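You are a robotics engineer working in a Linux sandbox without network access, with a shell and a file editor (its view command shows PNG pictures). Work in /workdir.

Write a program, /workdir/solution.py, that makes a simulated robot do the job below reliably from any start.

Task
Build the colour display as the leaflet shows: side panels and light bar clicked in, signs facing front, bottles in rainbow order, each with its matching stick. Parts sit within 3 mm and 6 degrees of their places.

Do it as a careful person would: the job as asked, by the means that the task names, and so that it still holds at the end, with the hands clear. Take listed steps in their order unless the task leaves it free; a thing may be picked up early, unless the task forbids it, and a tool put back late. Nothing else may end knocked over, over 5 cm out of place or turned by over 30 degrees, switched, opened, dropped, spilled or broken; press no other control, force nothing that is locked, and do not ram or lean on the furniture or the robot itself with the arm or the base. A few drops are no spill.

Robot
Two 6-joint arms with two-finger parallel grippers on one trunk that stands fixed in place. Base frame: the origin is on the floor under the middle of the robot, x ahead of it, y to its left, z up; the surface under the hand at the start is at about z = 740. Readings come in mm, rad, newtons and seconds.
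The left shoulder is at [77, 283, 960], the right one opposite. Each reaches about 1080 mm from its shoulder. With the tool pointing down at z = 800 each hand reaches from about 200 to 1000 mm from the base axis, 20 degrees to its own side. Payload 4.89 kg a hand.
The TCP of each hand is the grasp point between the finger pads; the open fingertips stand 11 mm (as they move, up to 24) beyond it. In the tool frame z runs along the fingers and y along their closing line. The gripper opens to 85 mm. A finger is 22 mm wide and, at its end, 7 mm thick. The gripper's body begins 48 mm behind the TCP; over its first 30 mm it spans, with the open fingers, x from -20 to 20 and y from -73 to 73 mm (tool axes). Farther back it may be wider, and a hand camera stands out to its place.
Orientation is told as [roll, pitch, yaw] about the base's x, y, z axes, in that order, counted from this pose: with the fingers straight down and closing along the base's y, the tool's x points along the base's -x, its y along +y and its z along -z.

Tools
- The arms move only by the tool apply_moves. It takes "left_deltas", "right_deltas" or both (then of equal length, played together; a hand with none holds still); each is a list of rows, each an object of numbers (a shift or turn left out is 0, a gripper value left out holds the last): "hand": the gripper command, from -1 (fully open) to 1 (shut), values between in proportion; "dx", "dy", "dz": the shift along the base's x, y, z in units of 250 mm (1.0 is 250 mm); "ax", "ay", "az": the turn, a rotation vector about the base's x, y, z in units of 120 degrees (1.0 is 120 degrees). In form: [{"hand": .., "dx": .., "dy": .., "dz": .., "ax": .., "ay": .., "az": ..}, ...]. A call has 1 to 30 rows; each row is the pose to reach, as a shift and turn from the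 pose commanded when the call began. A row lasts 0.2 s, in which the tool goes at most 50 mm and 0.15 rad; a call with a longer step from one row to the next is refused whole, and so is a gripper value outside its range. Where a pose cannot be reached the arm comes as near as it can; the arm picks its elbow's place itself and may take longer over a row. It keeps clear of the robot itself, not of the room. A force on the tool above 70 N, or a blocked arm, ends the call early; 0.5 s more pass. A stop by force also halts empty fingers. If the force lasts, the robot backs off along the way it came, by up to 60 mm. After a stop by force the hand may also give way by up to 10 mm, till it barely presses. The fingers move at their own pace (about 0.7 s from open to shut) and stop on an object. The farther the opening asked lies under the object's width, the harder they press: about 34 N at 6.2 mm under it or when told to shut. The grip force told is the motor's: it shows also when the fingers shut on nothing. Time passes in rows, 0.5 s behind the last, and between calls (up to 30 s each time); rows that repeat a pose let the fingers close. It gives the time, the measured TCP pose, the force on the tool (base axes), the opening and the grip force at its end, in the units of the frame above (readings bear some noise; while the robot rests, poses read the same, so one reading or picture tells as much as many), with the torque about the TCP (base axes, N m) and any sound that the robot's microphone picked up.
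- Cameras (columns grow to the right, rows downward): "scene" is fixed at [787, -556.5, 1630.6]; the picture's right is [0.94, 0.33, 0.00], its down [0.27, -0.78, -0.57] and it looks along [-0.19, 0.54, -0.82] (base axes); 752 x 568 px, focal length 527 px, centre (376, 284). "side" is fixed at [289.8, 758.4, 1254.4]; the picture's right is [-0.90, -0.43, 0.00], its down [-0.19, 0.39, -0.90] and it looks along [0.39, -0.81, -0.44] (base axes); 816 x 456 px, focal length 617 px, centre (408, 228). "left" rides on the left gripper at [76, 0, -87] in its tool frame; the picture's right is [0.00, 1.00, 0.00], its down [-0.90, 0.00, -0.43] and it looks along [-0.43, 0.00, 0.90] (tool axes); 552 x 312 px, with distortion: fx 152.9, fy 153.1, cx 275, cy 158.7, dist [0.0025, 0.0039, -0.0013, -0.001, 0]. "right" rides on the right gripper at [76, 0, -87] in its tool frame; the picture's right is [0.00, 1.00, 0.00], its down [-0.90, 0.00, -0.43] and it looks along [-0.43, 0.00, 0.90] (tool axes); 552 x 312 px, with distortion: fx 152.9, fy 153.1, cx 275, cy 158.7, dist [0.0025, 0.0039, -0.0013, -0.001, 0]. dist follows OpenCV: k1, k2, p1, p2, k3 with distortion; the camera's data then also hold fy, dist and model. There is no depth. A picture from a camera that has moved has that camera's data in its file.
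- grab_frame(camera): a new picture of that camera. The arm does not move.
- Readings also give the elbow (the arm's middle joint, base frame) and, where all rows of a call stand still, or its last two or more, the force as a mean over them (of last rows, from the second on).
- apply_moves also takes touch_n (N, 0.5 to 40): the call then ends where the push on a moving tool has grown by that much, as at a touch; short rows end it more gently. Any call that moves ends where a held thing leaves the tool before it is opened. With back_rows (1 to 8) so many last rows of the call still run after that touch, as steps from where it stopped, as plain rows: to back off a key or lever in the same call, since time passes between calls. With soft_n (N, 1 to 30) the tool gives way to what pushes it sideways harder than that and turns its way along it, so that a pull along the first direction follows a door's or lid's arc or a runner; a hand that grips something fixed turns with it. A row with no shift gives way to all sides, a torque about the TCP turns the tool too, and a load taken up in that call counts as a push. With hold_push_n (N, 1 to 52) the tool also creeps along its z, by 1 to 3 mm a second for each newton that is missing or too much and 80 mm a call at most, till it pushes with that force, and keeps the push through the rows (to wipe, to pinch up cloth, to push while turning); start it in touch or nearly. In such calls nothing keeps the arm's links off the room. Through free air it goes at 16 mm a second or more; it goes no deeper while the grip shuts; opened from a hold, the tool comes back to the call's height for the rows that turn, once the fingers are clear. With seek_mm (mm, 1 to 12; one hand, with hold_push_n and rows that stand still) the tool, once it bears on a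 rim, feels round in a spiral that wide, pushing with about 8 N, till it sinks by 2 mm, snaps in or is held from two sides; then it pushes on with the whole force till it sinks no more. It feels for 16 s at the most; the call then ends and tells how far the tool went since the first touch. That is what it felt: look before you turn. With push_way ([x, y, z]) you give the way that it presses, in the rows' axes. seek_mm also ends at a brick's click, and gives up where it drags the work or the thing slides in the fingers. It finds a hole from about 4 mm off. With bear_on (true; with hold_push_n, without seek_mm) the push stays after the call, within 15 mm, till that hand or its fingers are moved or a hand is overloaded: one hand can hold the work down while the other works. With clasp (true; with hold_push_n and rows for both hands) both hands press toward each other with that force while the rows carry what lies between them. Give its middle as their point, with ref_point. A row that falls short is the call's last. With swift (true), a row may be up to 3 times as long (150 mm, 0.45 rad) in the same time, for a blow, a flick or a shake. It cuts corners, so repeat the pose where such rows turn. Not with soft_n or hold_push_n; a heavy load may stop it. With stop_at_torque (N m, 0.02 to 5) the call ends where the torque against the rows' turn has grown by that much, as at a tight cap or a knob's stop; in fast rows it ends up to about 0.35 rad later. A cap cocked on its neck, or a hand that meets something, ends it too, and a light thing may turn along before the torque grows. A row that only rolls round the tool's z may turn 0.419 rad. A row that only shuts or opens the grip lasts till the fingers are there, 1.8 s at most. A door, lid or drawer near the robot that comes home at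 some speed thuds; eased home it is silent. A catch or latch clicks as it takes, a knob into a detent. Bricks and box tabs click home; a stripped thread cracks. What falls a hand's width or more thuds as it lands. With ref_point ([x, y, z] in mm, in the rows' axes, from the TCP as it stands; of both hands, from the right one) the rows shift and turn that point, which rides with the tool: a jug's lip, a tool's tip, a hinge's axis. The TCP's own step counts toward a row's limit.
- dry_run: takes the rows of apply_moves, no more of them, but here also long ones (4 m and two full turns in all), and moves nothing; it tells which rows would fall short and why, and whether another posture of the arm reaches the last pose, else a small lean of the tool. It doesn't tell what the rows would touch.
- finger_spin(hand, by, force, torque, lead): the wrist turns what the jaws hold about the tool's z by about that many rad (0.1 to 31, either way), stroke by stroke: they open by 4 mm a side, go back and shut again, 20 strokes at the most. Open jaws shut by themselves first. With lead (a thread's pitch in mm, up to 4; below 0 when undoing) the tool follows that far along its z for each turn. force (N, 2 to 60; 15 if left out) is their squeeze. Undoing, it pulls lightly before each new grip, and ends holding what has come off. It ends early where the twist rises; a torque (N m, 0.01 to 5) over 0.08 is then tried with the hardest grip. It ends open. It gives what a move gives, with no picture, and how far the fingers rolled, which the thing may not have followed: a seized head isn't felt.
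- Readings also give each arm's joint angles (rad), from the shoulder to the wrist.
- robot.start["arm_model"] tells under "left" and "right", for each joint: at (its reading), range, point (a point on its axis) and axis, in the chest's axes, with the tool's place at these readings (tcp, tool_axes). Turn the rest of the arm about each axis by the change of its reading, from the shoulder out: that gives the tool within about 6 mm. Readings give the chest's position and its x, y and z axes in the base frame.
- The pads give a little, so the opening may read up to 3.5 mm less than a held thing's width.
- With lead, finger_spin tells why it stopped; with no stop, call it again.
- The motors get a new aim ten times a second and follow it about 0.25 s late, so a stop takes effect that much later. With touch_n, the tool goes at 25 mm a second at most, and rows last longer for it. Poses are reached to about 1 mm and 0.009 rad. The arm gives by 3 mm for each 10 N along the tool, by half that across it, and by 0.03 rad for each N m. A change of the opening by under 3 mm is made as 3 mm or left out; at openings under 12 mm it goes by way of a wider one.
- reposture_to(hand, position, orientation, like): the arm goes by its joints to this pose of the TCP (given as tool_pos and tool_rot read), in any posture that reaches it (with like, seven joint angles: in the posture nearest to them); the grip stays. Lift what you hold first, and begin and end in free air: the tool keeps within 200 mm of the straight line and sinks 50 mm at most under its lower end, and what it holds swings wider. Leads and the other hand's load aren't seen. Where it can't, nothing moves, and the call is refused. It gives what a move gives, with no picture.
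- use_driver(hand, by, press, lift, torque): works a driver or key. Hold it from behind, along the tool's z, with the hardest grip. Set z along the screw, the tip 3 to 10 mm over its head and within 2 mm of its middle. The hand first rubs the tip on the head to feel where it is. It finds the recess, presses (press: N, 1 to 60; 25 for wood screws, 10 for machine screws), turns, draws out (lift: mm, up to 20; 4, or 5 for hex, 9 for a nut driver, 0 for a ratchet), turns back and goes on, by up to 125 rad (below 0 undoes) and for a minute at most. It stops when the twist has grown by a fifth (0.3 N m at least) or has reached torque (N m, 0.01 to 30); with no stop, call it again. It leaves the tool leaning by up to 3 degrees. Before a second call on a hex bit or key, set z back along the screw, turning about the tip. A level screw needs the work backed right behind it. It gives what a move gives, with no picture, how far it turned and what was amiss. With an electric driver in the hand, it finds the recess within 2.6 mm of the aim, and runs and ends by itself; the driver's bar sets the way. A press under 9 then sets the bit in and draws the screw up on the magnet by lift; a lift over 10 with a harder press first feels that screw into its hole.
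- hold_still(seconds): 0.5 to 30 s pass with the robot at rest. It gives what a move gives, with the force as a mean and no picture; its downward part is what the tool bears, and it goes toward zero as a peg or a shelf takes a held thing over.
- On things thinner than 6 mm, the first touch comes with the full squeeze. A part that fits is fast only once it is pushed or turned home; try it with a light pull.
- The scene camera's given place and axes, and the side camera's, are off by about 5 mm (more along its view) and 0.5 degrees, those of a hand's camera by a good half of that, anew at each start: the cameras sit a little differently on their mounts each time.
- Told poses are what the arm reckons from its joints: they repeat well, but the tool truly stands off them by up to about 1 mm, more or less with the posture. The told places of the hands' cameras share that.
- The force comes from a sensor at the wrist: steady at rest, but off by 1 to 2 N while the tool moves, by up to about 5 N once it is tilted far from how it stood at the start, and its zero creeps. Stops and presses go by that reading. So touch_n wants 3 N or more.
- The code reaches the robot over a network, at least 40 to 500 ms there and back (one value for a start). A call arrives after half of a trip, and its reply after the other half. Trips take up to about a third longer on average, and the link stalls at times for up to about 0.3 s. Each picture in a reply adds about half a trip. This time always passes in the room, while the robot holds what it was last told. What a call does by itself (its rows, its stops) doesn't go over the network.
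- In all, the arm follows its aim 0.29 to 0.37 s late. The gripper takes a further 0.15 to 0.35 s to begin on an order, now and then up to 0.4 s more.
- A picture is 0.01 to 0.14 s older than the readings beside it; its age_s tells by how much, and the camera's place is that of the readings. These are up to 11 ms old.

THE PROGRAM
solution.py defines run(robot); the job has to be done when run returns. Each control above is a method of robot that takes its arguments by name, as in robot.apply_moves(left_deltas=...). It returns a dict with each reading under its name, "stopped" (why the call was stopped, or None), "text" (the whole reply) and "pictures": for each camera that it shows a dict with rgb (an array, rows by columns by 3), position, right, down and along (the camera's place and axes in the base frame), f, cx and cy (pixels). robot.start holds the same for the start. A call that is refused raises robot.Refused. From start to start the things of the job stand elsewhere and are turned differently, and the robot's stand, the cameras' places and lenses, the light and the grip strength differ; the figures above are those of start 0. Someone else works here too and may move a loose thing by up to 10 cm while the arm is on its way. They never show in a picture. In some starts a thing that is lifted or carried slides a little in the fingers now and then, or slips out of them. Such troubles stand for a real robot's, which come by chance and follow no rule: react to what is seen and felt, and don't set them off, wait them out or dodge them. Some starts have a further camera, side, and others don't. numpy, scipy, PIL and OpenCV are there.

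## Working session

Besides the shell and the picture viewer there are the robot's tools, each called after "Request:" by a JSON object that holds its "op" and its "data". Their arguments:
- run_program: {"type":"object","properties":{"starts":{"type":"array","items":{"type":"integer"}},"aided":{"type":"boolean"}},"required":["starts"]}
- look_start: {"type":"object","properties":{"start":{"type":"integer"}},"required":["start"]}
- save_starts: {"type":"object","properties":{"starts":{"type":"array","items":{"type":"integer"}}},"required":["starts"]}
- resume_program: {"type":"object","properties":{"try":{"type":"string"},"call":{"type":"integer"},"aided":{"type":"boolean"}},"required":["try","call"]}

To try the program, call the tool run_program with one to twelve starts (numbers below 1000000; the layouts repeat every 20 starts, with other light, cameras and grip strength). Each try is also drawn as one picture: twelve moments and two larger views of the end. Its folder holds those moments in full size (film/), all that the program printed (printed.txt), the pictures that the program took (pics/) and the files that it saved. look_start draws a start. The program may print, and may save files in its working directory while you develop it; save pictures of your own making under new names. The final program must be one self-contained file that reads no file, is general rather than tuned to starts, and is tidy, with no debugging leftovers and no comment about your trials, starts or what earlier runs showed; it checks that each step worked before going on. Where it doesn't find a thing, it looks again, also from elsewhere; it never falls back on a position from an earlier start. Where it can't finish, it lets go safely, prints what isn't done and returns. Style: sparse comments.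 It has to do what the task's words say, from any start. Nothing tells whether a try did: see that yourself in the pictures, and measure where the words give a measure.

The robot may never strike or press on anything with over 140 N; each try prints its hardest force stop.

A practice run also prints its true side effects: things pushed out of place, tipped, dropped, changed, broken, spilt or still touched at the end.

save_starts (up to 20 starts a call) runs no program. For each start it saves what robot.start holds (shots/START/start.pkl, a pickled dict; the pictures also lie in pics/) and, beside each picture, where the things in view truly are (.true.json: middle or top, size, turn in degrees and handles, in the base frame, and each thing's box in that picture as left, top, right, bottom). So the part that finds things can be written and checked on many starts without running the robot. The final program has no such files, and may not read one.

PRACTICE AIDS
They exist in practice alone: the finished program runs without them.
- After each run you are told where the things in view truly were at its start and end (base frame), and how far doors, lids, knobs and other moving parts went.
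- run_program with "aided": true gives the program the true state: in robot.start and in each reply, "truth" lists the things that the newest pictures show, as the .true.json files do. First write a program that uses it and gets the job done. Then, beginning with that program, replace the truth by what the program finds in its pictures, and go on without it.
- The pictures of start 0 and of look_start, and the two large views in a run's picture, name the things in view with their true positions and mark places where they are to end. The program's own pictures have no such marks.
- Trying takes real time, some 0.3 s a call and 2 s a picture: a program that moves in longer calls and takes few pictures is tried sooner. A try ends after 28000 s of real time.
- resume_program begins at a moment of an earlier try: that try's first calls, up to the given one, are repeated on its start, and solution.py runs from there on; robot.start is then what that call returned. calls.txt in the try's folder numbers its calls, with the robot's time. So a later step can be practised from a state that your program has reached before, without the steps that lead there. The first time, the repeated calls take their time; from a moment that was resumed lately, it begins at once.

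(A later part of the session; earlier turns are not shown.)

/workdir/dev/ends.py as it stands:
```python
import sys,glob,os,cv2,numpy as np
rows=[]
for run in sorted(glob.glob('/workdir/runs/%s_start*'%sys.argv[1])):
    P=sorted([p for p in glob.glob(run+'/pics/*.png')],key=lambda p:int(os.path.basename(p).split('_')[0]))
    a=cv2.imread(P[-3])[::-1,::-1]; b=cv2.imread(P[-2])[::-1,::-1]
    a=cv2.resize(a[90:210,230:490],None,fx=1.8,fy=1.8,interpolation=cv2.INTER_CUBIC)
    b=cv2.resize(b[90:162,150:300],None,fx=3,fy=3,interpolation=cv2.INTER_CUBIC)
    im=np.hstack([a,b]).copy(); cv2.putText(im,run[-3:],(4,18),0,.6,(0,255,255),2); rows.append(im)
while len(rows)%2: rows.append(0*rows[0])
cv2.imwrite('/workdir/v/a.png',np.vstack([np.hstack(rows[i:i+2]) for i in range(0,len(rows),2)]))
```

View /workdir/v/a.png

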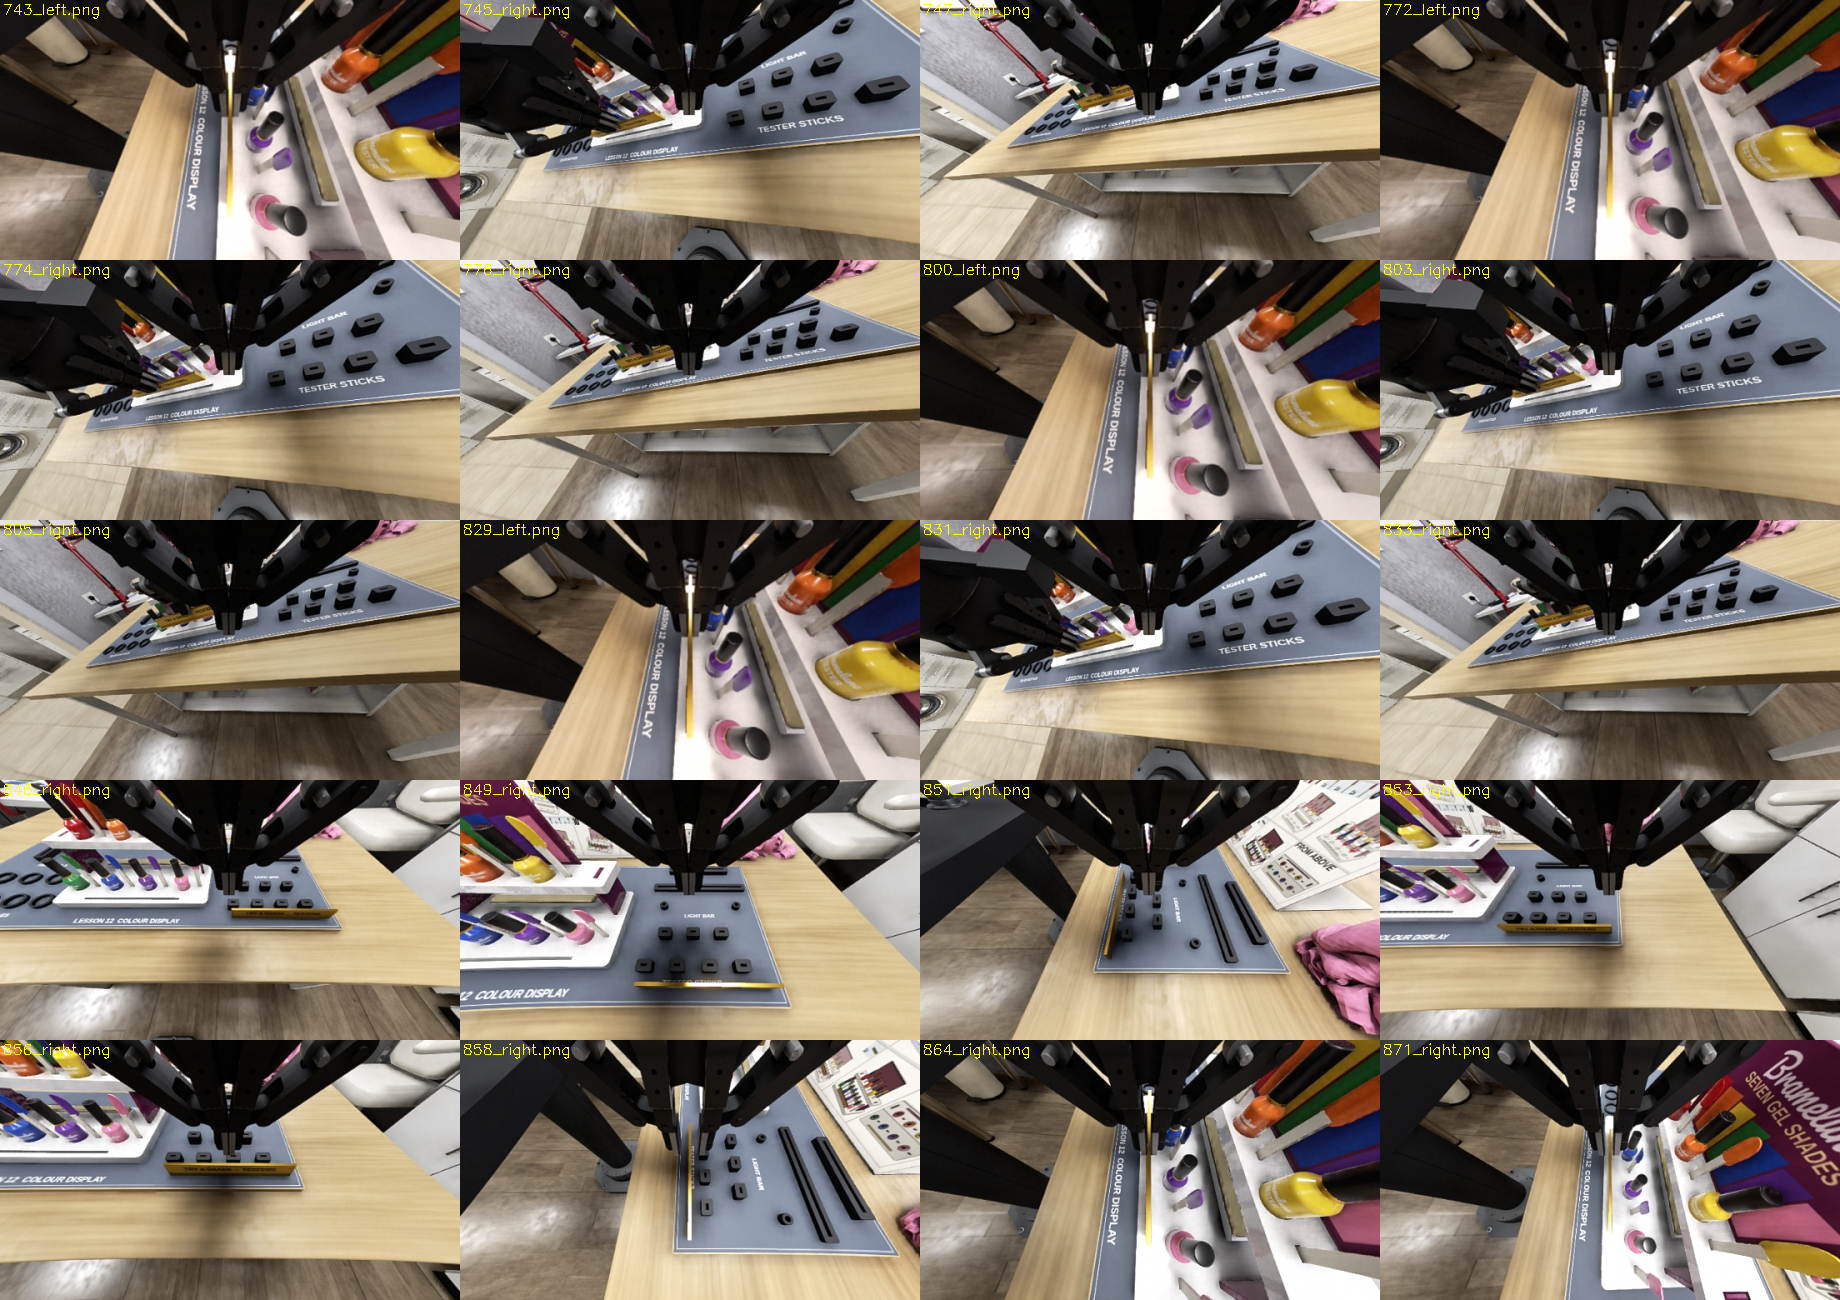

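Request:
{"op": "run_program", "data": {"starts": [331,332,334,335,336,338,339,342]}}

```text
start 331: the program ran to its end; ended at 973 s after 564 calls; force stops 0; side effects: none; picture: runs/057_start331/film.png
truly, at the start (base frame, mm): upper display shelf middle [729.0, -100.0, 756.0], turned -90.0 degrees; header sign middle [745.0, -378.0, 809.0], turned -90.0 degrees; red tester bottle middle [607.0, 110.0, 784.0], turned -115.0 degrees; orange tester bottle middle [542.0, 190.0, 784.0], turned -78.0 degrees; yellow tester bottle middle [607.0, 165.0, 784.0], turned -91.0 degrees; red tester stick middle [530.0, -433.0, 788.0], turned -90.0 degrees; orange tester stick middle [580.0, -364.0, 788.0], turned -90.0 degrees; yellow tester stick middle [530.0, -295.0, 788.0], turned -90.0 degrees; green tester bottle middle [542.0, 245.0, 784.0], turned -104.0 degrees; blue tester bottle middle [607.0, 220.0, 784.0], turned -67.0 degrees; purple tester bottle middle [542.0, 85.0, 784.0], turned -80.0 degrees; pink tester bottle middle [542.0, 135.0, 784.0], turned -93.0 degrees; green tester stick middle [530.0, -387.0, 788.0], turned -90.0 degrees; blue tester stick middle [580.0, -318.0, 788.0], turned -90.0 degrees; purple tester stick middle [580.0, -410.0, 788.0], turned -90.0 degrees; pink tester stick middle [530.0, -341.0, 788.0], turned -90.0 degrees
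truly, at the end (base frame, mm): upper display shelf middle [637.0, -99.0, 830.0], turned -90.0 degrees; header sign middle [656.0, -99.0, 885.0], turned -90.0 degrees; red tester bottle middle [627.0, -17.0, 863.0], turned -116.0 degrees; orange tester bottle middle [628.0, -87.0, 863.0], turned -78.0 degrees; yellow tester bottle middle [627.0, -158.0, 863.0], turned -97.0 degrees; red tester stick middle [629.0, -51.0, 868.0], turned -90.0 degrees; orange tester stick middle [630.0, -120.0, 868.0], turned -90.0 degrees; yellow tester stick middle [629.0, -191.0, 868.0], turned -90.0 degrees; green tester bottle middle [571.0, 17.0, 791.0], turned -104.0 degrees; blue tester bottle middle [571.0, -52.0, 791.0], turned -67.0 degrees; purple tester bottle middle [571.0, -123.0, 791.0], turned -79.0 degrees; pink tester bottle middle [571.0, -193.0, 791.0], turned -92.0 degrees; green tester stick middle [573.0, -16.0, 795.0], turned -90.0 degrees; blue tester stick middle [573.0, -86.0, 795.0], turned -90.0 degrees; purple tester stick middle [572.0, -156.0, 795.0], turned -92.0 degrees; pink tester stick middle [573.0, -226.0, 795.0], turned -90.0 degrees
The display is built.

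start 332: the program ran to its end; ended at 932 s after 540 calls; force stops 0; side effects: none; picture: runs/057_start332/film.png
truly, at the start (base frame, mm): upper display shelf middle [829.0, -100.0, 756.0], turned -90.0 degrees; header sign middle [845.0, -378.0, 809.0], turned -90.0 degrees; red tester bottle middle [707.0, 110.0, 784.0], turned -115.0 degrees; orange tester bottle middle [642.0, 190.0, 784.0], turned -78.0 degrees; yellow tester bottle middle [707.0, 165.0, 784.0], turned -91.0 degrees; red tester stick middle [630.0, -433.0, 788.0], turned -90.0 degrees; orange tester stick middle [680.0, -364.0, 788.0], turned -90.0 degrees; yellow tester stick middle [630.0, -295.0, 788.0], turned -90.0 degrees; green tester bottle middle [642.0, 245.0, 784.0], turned -104.0 degrees; blue tester bottle middle [707.0, 220.0, 784.0], turned -67.0 degrees; purple tester bottle middle [642.0, 85.0, 784.0], turned -80.0 degrees; pink tester bottle middle [642.0, 135.0, 784.0], turned -93.0 degrees; green tester stick middle [630.0, -387.0, 788.0], turned -90.0 degrees; blue tester stick middle [680.0, -318.0, 788.0], turned -90.0 degrees; purple tester stick middle [680.0, -410.0, 788.0], turned -90.0 degrees; pink tester stick middle [630.0, -341.0, 788.0], turned -90.0 degrees
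truly, at the end (base frame, mm): upper display shelf middle [738.0, -100.0, 830.0], turned -90.0 degrees; header sign middle [757.0, -100.0, 885.0], turned -90.0 degrees; red tester bottle middle [729.0, -18.0, 863.0], turned -115.0 degrees; orange tester bottle middle [729.0, -88.0, 863.0], turned -78.0 degrees; yellow tester bottle middle [729.0, -159.0, 863.0], turned -93.0 degrees; red tester stick middle [730.0, -51.0, 868.0], turned -90.0 degrees; orange tester stick middle [730.0, -121.0, 868.0], turned -90.0 degrees; yellow tester stick middle [730.0, -191.0, 868.0], turned -90.0 degrees; green tester bottle middle [671.0, 17.0, 791.0], turned -104.0 degrees; blue tester bottle middle [671.0, -52.0, 791.0], turned -67.0 degrees; purple tester bottle middle [672.0, -123.0, 791.0], turned -79.0 degrees; pink tester bottle middle [672.0, -193.0, 791.0], turned -94.0 degrees; green tester stick middle [673.0, -16.0, 795.0], turned -90.0 degrees; blue tester stick middle [673.0, -86.0, 795.0], turned -90.0 degrees; purple tester stick middle [673.0, -156.0, 795.0], turned -90.0 degrees; pink tester stick middle [673.0, -226.0, 795.0], turned -90.0 degrees
The display is built.

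start 334: the program ran to its end; ended at 1003 s after 575 calls; force stops 0; side effects: none; picture: runs/057_start334/film.png
truly, at the start (base frame, mm): upper display shelf middle [779.0, -100.0, 756.0], turned -90.0 degrees; header sign middle [795.0, -378.0, 809.0], turned -90.0 degrees; red tester bottle middle [657.0, 110.0, 784.0], turned -115.0 degrees; orange tester bottle middle [592.0, 190.0, 784.0], turned -78.0 degrees; yellow tester bottle middle [657.0, 165.0, 784.0], turned -91.0 degrees; red tester stick middle [580.0, -433.0, 788.0], turned -90.0 degrees; orange tester stick middle [630.0, -364.0, 788.0], turned -90.0 degrees; yellow tester stick middle [580.0, -295.0, 788.0], turned -90.0 degrees; green tester bottle middle [592.0, 245.0, 784.0], turned -104.0 degrees; blue tester bottle middle [657.0, 220.0, 784.0], turned -67.0 degrees; purple tester bottle middle [592.0, 85.0, 784.0], turned -80.0 degrees; pink tester bottle middle [592.0, 135.0, 784.0], turned -93.0 degrees; green tester stick middle [580.0, -387.0, 788.0], turned -90.0 degrees; blue tester stick middle [630.0, -318.0, 788.0], turned -90.0 degrees; purple tester stick middle [630.0, -410.0, 788.0], turned -90.0 degrees; pink tester stick middle [580.0, -341.0, 788.0], turned -90.0 degrees
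truly, at the end (base frame, mm): upper display shelf middle [687.0, -100.0, 830.0], turned -90.0 degrees; header sign middle [706.0, -100.0, 885.0], turned -90.0 degrees; red tester bottle middle [678.0, -18.0, 863.0], turned -115.0 degrees; orange tester bottle middle [678.0, -88.0, 863.0], turned -78.0 degrees; yellow tester bottle middle [678.0, -159.0, 863.0], turned -92.0 degrees; red tester stick middle [680.0, -51.0, 868.0], turned -90.0 degrees; orange tester stick middle [679.0, -121.0, 868.0], turned -90.0 degrees; yellow tester stick middle [680.0, -191.0, 868.0], turned -90.0 degrees; green tester bottle middle [621.0, 17.0, 791.0], turned -104.0 degrees; blue tester bottle middle [620.0, -53.0, 791.0], turned -67.0 degrees; purple tester bottle middle [622.0, -123.0, 791.0], turned -79.0 degrees; pink tester bottle middle [621.0, -193.0, 791.0], turned -96.0 degrees; green tester stick middle [622.0, -16.0, 795.0], turned -90.0 degrees; blue tester stick middle [622.0, -86.0, 795.0], turned -90.0 degrees; purple tester stick middle [622.0, -156.0, 795.0], turned -90.0 degrees; pink tester stick middle [622.0, -226.0, 795.0], turned -90.0 degrees
The display is built.

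start 335: the program ran to its end; ended at 1140 s after 552 calls; force stops 0; side effects: none; picture: runs/057_start335/film.png
truly, at the start (base frame, mm): upper display shelf middle [779.0, 0.0, 756.0], turned -90.0 degrees; header sign middle [795.0, -278.0, 809.0], turned -90.0 degrees; red tester bottle middle [657.0, 210.0, 784.0], turned -115.0 degrees; orange tester bottle middle [592.0, 290.0, 784.0], turned -78.0 degrees; yellow tester bottle middle [657.0, 265.0, 784.0], turned -91.0 degrees; red tester stick middle [580.0, -333.0, 788.0], turned -90.0 degrees; orange tester stick middle [630.0, -264.0, 788.0], turned -90.0 degrees; yellow tester stick middle [580.0, -195.0, 788.0], turned -90.0 degrees; green tester bottle middle [592.0, 345.0, 784.0], turned -104.0 degrees; blue tester bottle middle [657.0, 320.0, 784.0], turned -67.0 degrees; purple tester bottle middle [592.0, 185.0, 784.0], turned -80.0 degrees; pink tester bottle middle [592.0, 235.0, 784.0], turned -93.0 degrees; green tester stick middle [580.0, -287.0, 788.0], turned -90.0 degrees; blue tester stick middle [630.0, -218.0, 788.0], turned -90.0 degrees; purple tester stick middle [630.0, -310.0, 788.0], turned -90.0 degrees; pink tester stick middle [580.0, -241.0, 788.0], turned -90.0 degrees
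truly, at the end (base frame, mm): upper display shelf middle [687.0, 0.0, 830.0], turned -90.0 degrees; header sign middle [706.0, 0.0, 885.0], turned -90.0 degrees; red tester bottle middle [678.0, 82.0, 863.0], turned -115.0 degrees; orange tester bottle middle [679.0, 12.0, 863.0], turned -78.0 degrees; yellow tester bottle middle [678.0, -58.0, 863.0], turned -91.0 degrees; red tester stick middle [680.0, 49.0, 868.0], turned -90.0 degrees; orange tester stick middle [680.0, -21.0, 868.0], turned -90.0 degrees; yellow tester stick middle [680.0, -91.0, 868.0], turned -90.0 degrees; green tester bottle middle [622.0, 117.0, 791.0], turned -104.0 degrees; blue tester bottle middle [621.0, 47.0, 791.0], turned -67.0 degrees; purple tester bottle middle [622.0, -23.0, 791.0], turned -80.0 degrees; pink tester bottle middle [621.0, -93.0, 791.0], turned -92.0 degrees; green tester stick middle [623.0, 84.0, 795.0], turned -90.0 degrees; blue tester stick middle [622.0, 14.0, 795.0], turned -90.0 degrees; purple tester stick middle [623.0, -56.0, 795.0], turned -90.0 degrees; pink tester stick middle [622.0, -126.0, 795.0], turned -90.0 degrees
The display is built.

start 336: the program ran to its end; ended at 1123 s after 579 calls; force stops 0; side effects: none; picture: runs/057_start336/film.png
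truly, at the start (base frame, mm): upper display shelf middle [829.0, -50.0, 756.0], turned -90.0 degrees; header sign middle [845.0, -328.0, 809.0], turned -90.0 degrees; red tester bottle middle [707.0, 160.0, 784.0], turned -115.0 degrees; orange tester bottle middle [642.0, 240.0, 784.0], turned -78.0 degrees; yellow tester bottle middle [707.0, 215.0, 784.0], turned -91.0 degrees; red tester stick middle [630.0, -383.0, 788.0], turned -90.0 degrees; orange tester stick middle [680.0, -314.0, 788.0], turned -90.0 degrees; yellow tester stick middle [630.0, -245.0, 788.0], turned -90.0 degrees; green tester bottle middle [642.0, 295.0, 784.0], turned -104.0 degrees; blue tester bottle middle [707.0, 270.0, 784.0], turned -67.0 degrees; purple tester bottle middle [642.0, 135.0, 784.0], turned -80.0 degrees; pink tester bottle middle [642.0, 185.0, 784.0], turned -93.0 degrees; green tester stick middle [630.0, -337.0, 788.0], turned -90.0 degrees; blue tester stick middle [680.0, -268.0, 788.0], turned -90.0 degrees; purple tester stick middle [680.0, -360.0, 788.0], turned -90.0 degrees; pink tester stick middle [630.0, -291.0, 788.0], turned -90.0 degrees
truly, at the end (base frame, mm): upper display shelf middle [738.0, -49.0, 830.0], turned -90.0 degrees; header sign middle [757.0, -49.0, 885.0], turned -90.0 degrees; red tester bottle middle [728.0, 33.0, 863.0], turned -115.0 degrees; orange tester bottle middle [728.0, -37.0, 863.0], turned -78.0 degrees; yellow tester bottle middle [729.0, -108.0, 863.0], turned -92.0 degrees; red tester stick middle [730.0, 0.0, 868.0], turned -92.0 degrees; orange tester stick middle [730.0, -70.0, 868.0], turned -90.0 degrees; yellow tester stick middle [730.0, -140.0, 868.0], turned -90.0 degrees; green tester bottle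 middle [671.0, 67.0, 791.0], turned -104.0 degrees; blue tester bottle middle [671.0, -2.0, 791.0], turned -67.0 degrees; purple tester bottle middle [672.0, -73.0, 791.0], turned -80.0 degrees; pink tester bottle middle [672.0, -143.0, 791.0], turned -93.0 degrees; green tester stick middle [673.0, 35.0, 795.0], turned -90.0 degrees; blue tester stick middle [673.0, -36.0, 795.0], turned -90.0 degrees; purple tester stick middle [673.0, -106.0, 795.0], turned -90.0 degrees; pink tester stick middle [672.0, -175.0, 795.0], turned -90.0 degrees
The display is built.

start 338: the program ran to its end; ended at 1230 s after 703 calls; force stops 0; side effects: none; picture: runs/057_start338/film.png
truly, at the start (base frame, mm): upper display shelf middle [805.0, -111.0, 756.0], turned -93.0 degrees; header sign middle [795.0, -378.0, 809.0], turned -90.0 degrees; red tester bottle middle [657.0, 110.0, 784.0], turned -115.0 degrees; orange tester bottle middle [592.0, 190.0, 784.0], turned -78.0 degrees; yellow tester bottle middle [657.0, 165.0, 784.0], turned -91.0 degrees; red tester stick middle [580.0, -433.0, 788.0], turned -90.0 degrees; orange tester stick middle [630.0, -364.0, 788.0], turned -90.0 degrees; yellow tester stick middle [580.0, -295.0, 788.0], turned -90.0 degrees; green tester bottle middle [592.0, 245.0, 784.0], turned -104.0 degrees; blue tester bottle middle [657.0, 220.0, 784.0], turned -67.0 degrees; purple tester bottle middle [592.0, 85.0, 784.0], turned -80.0 degrees; pink tester bottle middle [592.0, 135.0, 784.0], turned -93.0 degrees; green tester stick middle [580.0, -387.0, 788.0], turned -90.0 degrees; blue tester stick middle [630.0, -318.0, 788.0], turned -90.0 degrees; purple tester stick middle [630.0, -410.0, 788.0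], turned -90.0 degrees; pink tester stick middle [580.0, -341.0, 788.0], turned -90.0 degrees
truly, at the end (base frame, mm): upper display shelf middle [687.0, -100.0, 830.0], turned -90.0 degrees; header sign middle [706.0, -101.0, 885.0], turned -90.0 degrees; red tester bottle middle [679.0, -18.0, 863.0], turned -115.0 degrees; orange tester bottle middle [678.0, -89.0, 863.0], turned -78.0 degrees; yellow tester bottle middle [677.0, -159.0, 863.0], turned -93.0 degrees; red tester stick middle [680.0, -52.0, 868.0], turned -90.0 degrees; orange tester stick middle [679.0, -122.0, 868.0], turned -90.0 degrees; yellow tester stick middle [679.0, -192.0, 868.0], turned -90.0 degrees; green tester bottle middle [621.0, 17.0, 791.0], turned -105.0 degrees; blue tester bottle middle [622.0, -53.0, 791.0], turned -67.0 degrees; purple tester bottle middle [621.0, -123.0, 791.0], turned -80.0 degrees; pink tester bottle middle [621.0, -193.0, 791.0], turned -93.0 degrees; green tester stick middle [622.0, -16.0, 795.0], turned -90.0 degrees; blue tester stick middle [622.0, -86.0, 795.0], turned -90.0 degrees; purple tester stick middle [622.0, -156.0, 795.0], turned -90.0 degrees; pink tester stick middle [622.0, -226.0, 795.0], turned -90.0 degrees
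The display is built.

start 339: the program ran to its end; ended at 1187 s after 676 calls; force stops 0; side effects: none; picture: runs/057_start339/film.png
truly, at the start (base frame, mm): upper display shelf middle [829.0, -50.0, 756.0], turned -90.0 degrees; header sign middle [845.0, -328.0, 809.0], turned -90.0 degrees; red tester bottle middle [707.0, 160.0, 784.0], turned -115.0 degrees; orange tester bottle middle [642.0, 240.0, 784.0], turned -78.0 degrees; yellow tester bottle middle [707.0, 215.0, 784.0], turned -91.0 degrees; red tester stick middle [630.0, -383.0, 788.0], turned -90.0 degrees; orange tester stick middle [680.0, -314.0, 788.0], turned -90.0 degrees; yellow tester stick middle [630.0, -245.0, 788.0], turned -90.0 degrees; green tester bottle middle [642.0, 295.0, 784.0], turned -104.0 degrees; blue tester bottle middle [707.0, 270.0, 784.0], turned -67.0 degrees; purple tester bottle middle [642.0, 135.0, 784.0], turned -80.0 degrees; pink tester bottle middle [642.0, 185.0, 784.0], turned -93.0 degrees; green tester stick middle [630.0, -337.0, 788.0], turned -90.0 degrees; blue tester stick middle [680.0, -268.0, 788.0], turned -90.0 degrees; purple tester stick middle [680.0, -360.0, 788.0], turned -90.0 degrees; pink tester stick middle [630.0, -291.0, 788.0], turned -90.0 degrees
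truly, at the end (base frame, mm): upper display shelf middle [737.0, -49.0, 830.0], turned -90.0 degrees; header sign middle [756.0, -49.0, 885.0], turned -90.0 degrees; red tester bottle middle [727.0, 33.0, 863.0], turned -115.0 degrees; orange tester bottle middle [728.0, -37.0, 863.0], turned -78.0 degrees; yellow tester bottle middle [728.0, -108.0, 863.0], turned -92.0 degrees; red tester stick middle [729.0, 0.0, 868.0], turned -90.0 degrees; orange tester stick middle [729.0, -70.0, 868.0], turned -90.0 degrees; yellow tester stick middle [729.0, -141.0, 868.0], turned -90.0 degrees; green tester bottle middle [671.0, 67.0, 791.0], turned -105.0 degrees; blue tester bottle middle [672.0, -4.0, 791.0], turned -68.0 degrees; purple tester bottle middle [671.0, -73.0, 791.0], turned -80.0 degrees; pink tester bottle middle [671.0, -143.0, 791.0], turned -94.0 degrees; green tester stick middle [673.0, 34.0, 795.0], turned -90.0 degrees; blue tester stick middle [672.0, -36.0, 795.0], turned -90.0 degrees; purple tester stick middle [673.0, -106.0, 795.0], turned -90.0 degrees; pink tester stick middle [672.0, -176.0, 795.0], turned -90.0 degrees
shelf: it isn't where it was
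The display is built.

start 342: the program ran to its end; ended at 932 s after 516 calls; force stops 0; side effects: none; picture: runs/057_start342/film.png
truly, at the start (base frame, mm): upper display shelf middle [836.0, 83.0, 756.0], turned 78.0 degrees; header sign middle [845.0, -228.0, 809.0], turned -90.0 degrees; red tester bottle middle [707.0, 260.0, 784.0], turned -115.0 degrees; orange tester bottle middle [642.0, 340.0, 784.0], turned -78.0 degrees; yellow tester bottle middle [707.0, 315.0, 784.0], turned -91.0 degrees; red tester stick middle [630.0, -283.0, 788.0], turned -90.0 degrees; orange tester stick middle [680.0, -214.0, 788.0], turned -90.0 degrees; yellow tester stick middle [630.0, -145.0, 788.0], turned -90.0 degrees; green tester bottle middle [642.0, 395.0, 784.0], turned -104.0 degrees; blue tester bottle middle [707.0, 370.0, 784.0], turned -67.0 degrees; purple tester bottle middle [642.0, 235.0, 784.0], turned -80.0 degrees; pink tester bottle middle [642.0, 285.0, 784.0], turned -93.0 degrees; green tester stick middle [630.0, -237.0, 788.0], turned -90.0 degrees; blue tester stick middle [680.0, -168.0, 788.0], turned -90.0 degrees; purple tester stick middle [680.0, -260.0, 788.0], turned -90.0 degrees; pink tester stick middle [630.0, -191.0, 788.0], turned -90.0 degrees
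truly, at the end (base frame, mm): upper display shelf middle [738.0, 50.0, 830.0], turned -90.0 degrees; header sign middle [757.0, 50.0, 885.0], turned -90.0 degrees; red tester bottle middle [729.0, 131.0, 863.0], turned -115.0 degrees; orange tester bottle middle [729.0, 61.0, 863.0], turned -78.0 degrees; yellow tester bottle middle [729.0, -9.0, 863.0], turned -91.0 degrees; red tester stick middle [731.0, 99.0, 868.0], turned -90.0 degrees; orange tester stick middle [730.0, 29.0, 868.0], turned -90.0 degrees; yellow tester stick middle [730.0, -41.0, 868.0], turned -90.0 degrees; green tester bottle middle [671.0, 166.0, 791.0], turned -104.0 degrees; blue tester bottle middle [671.0, 97.0, 791.0], turned -68.0 degrees; purple tester bottle middle [672.0, 26.0, 791.0], turned -80.0 degrees; pink tester bottle middle [671.0, -43.0, 791.0], turned -94.0 degrees; green tester stick middle [673.0, 134.0, 795.0], turned -90.0 degrees; blue tester stick middle [673.0, 64.0, 795.0], turned -90.0 degrees; purple tester stick middle [673.0, -6.0, 795.0], turned -90.0 degrees; pink tester stick middle [673.0, -76.0, 795.0], turned -90.0 degrees
The display is built.
```

```bash
cd /workdir; python3 dev/ends.py 057; cmp solution.py runs/057_start342/solution.py && cmp solution.py runs/056_start324/solution.py && echo same; grep -n -E 'open\(["'"'"']|pickle|truth|import os|np\.load|imread|imwrite' solution.py; grep -n 'print(' solution.py
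```

```text
same
1686:                print("%s: %s" % (part.name, trouble))
1744:        print("Stopped:", trouble)
1748:    print("Not done: " + ", ".join(missing) if missing else "The display is built.")
```

View /workdir/v/a.png

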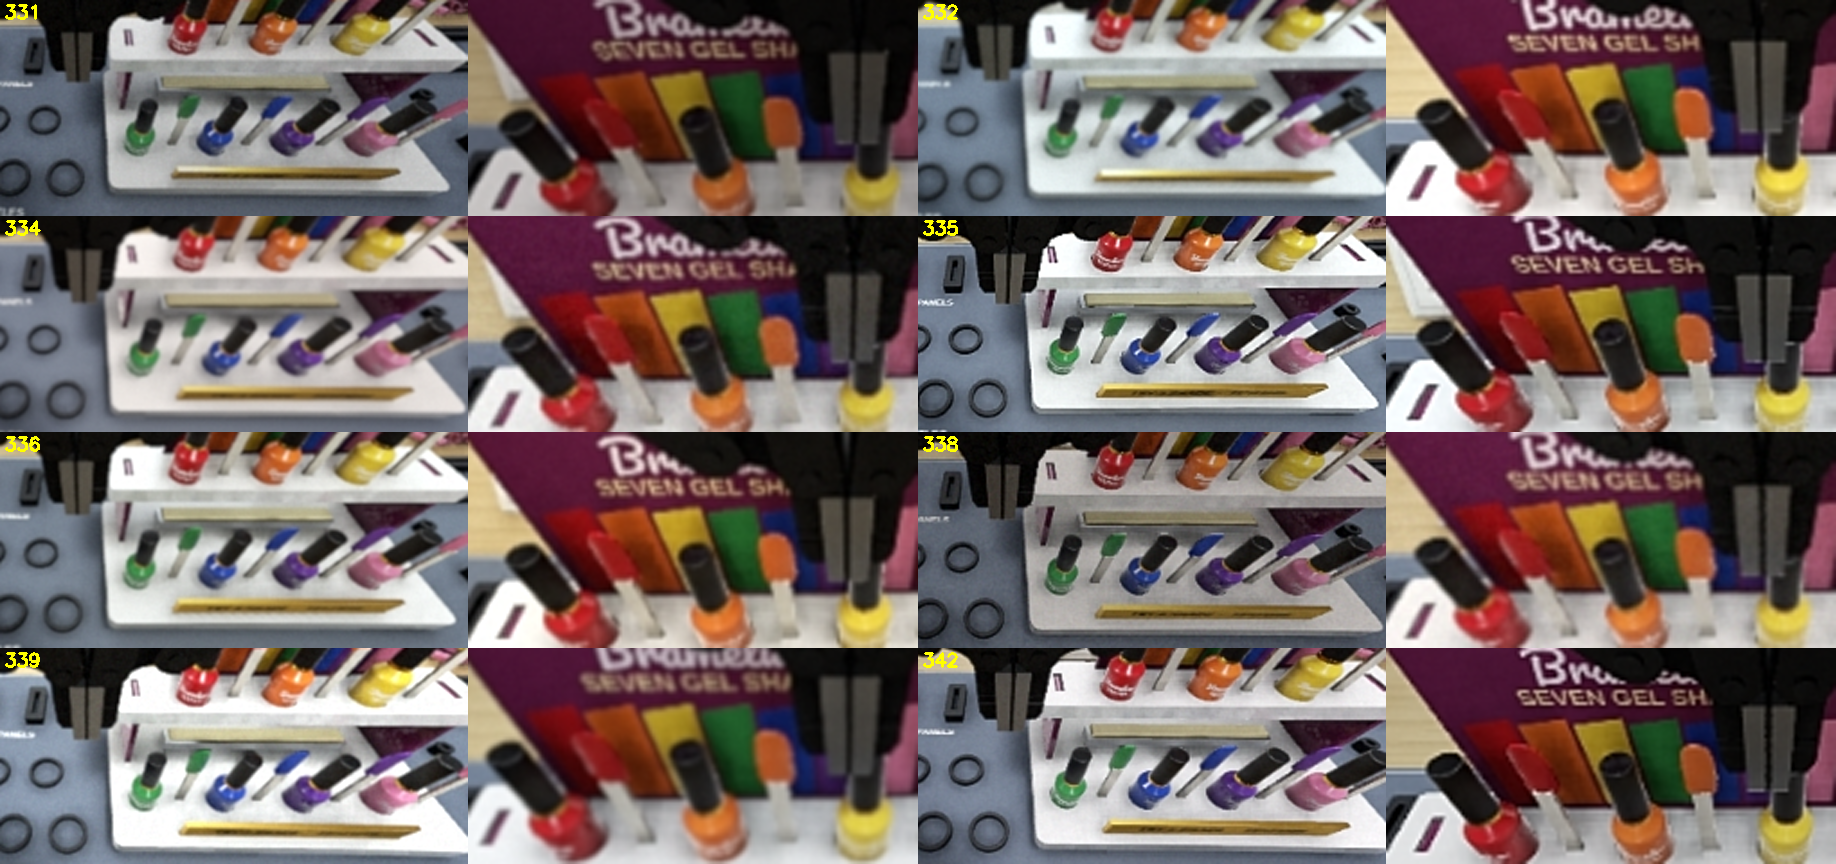

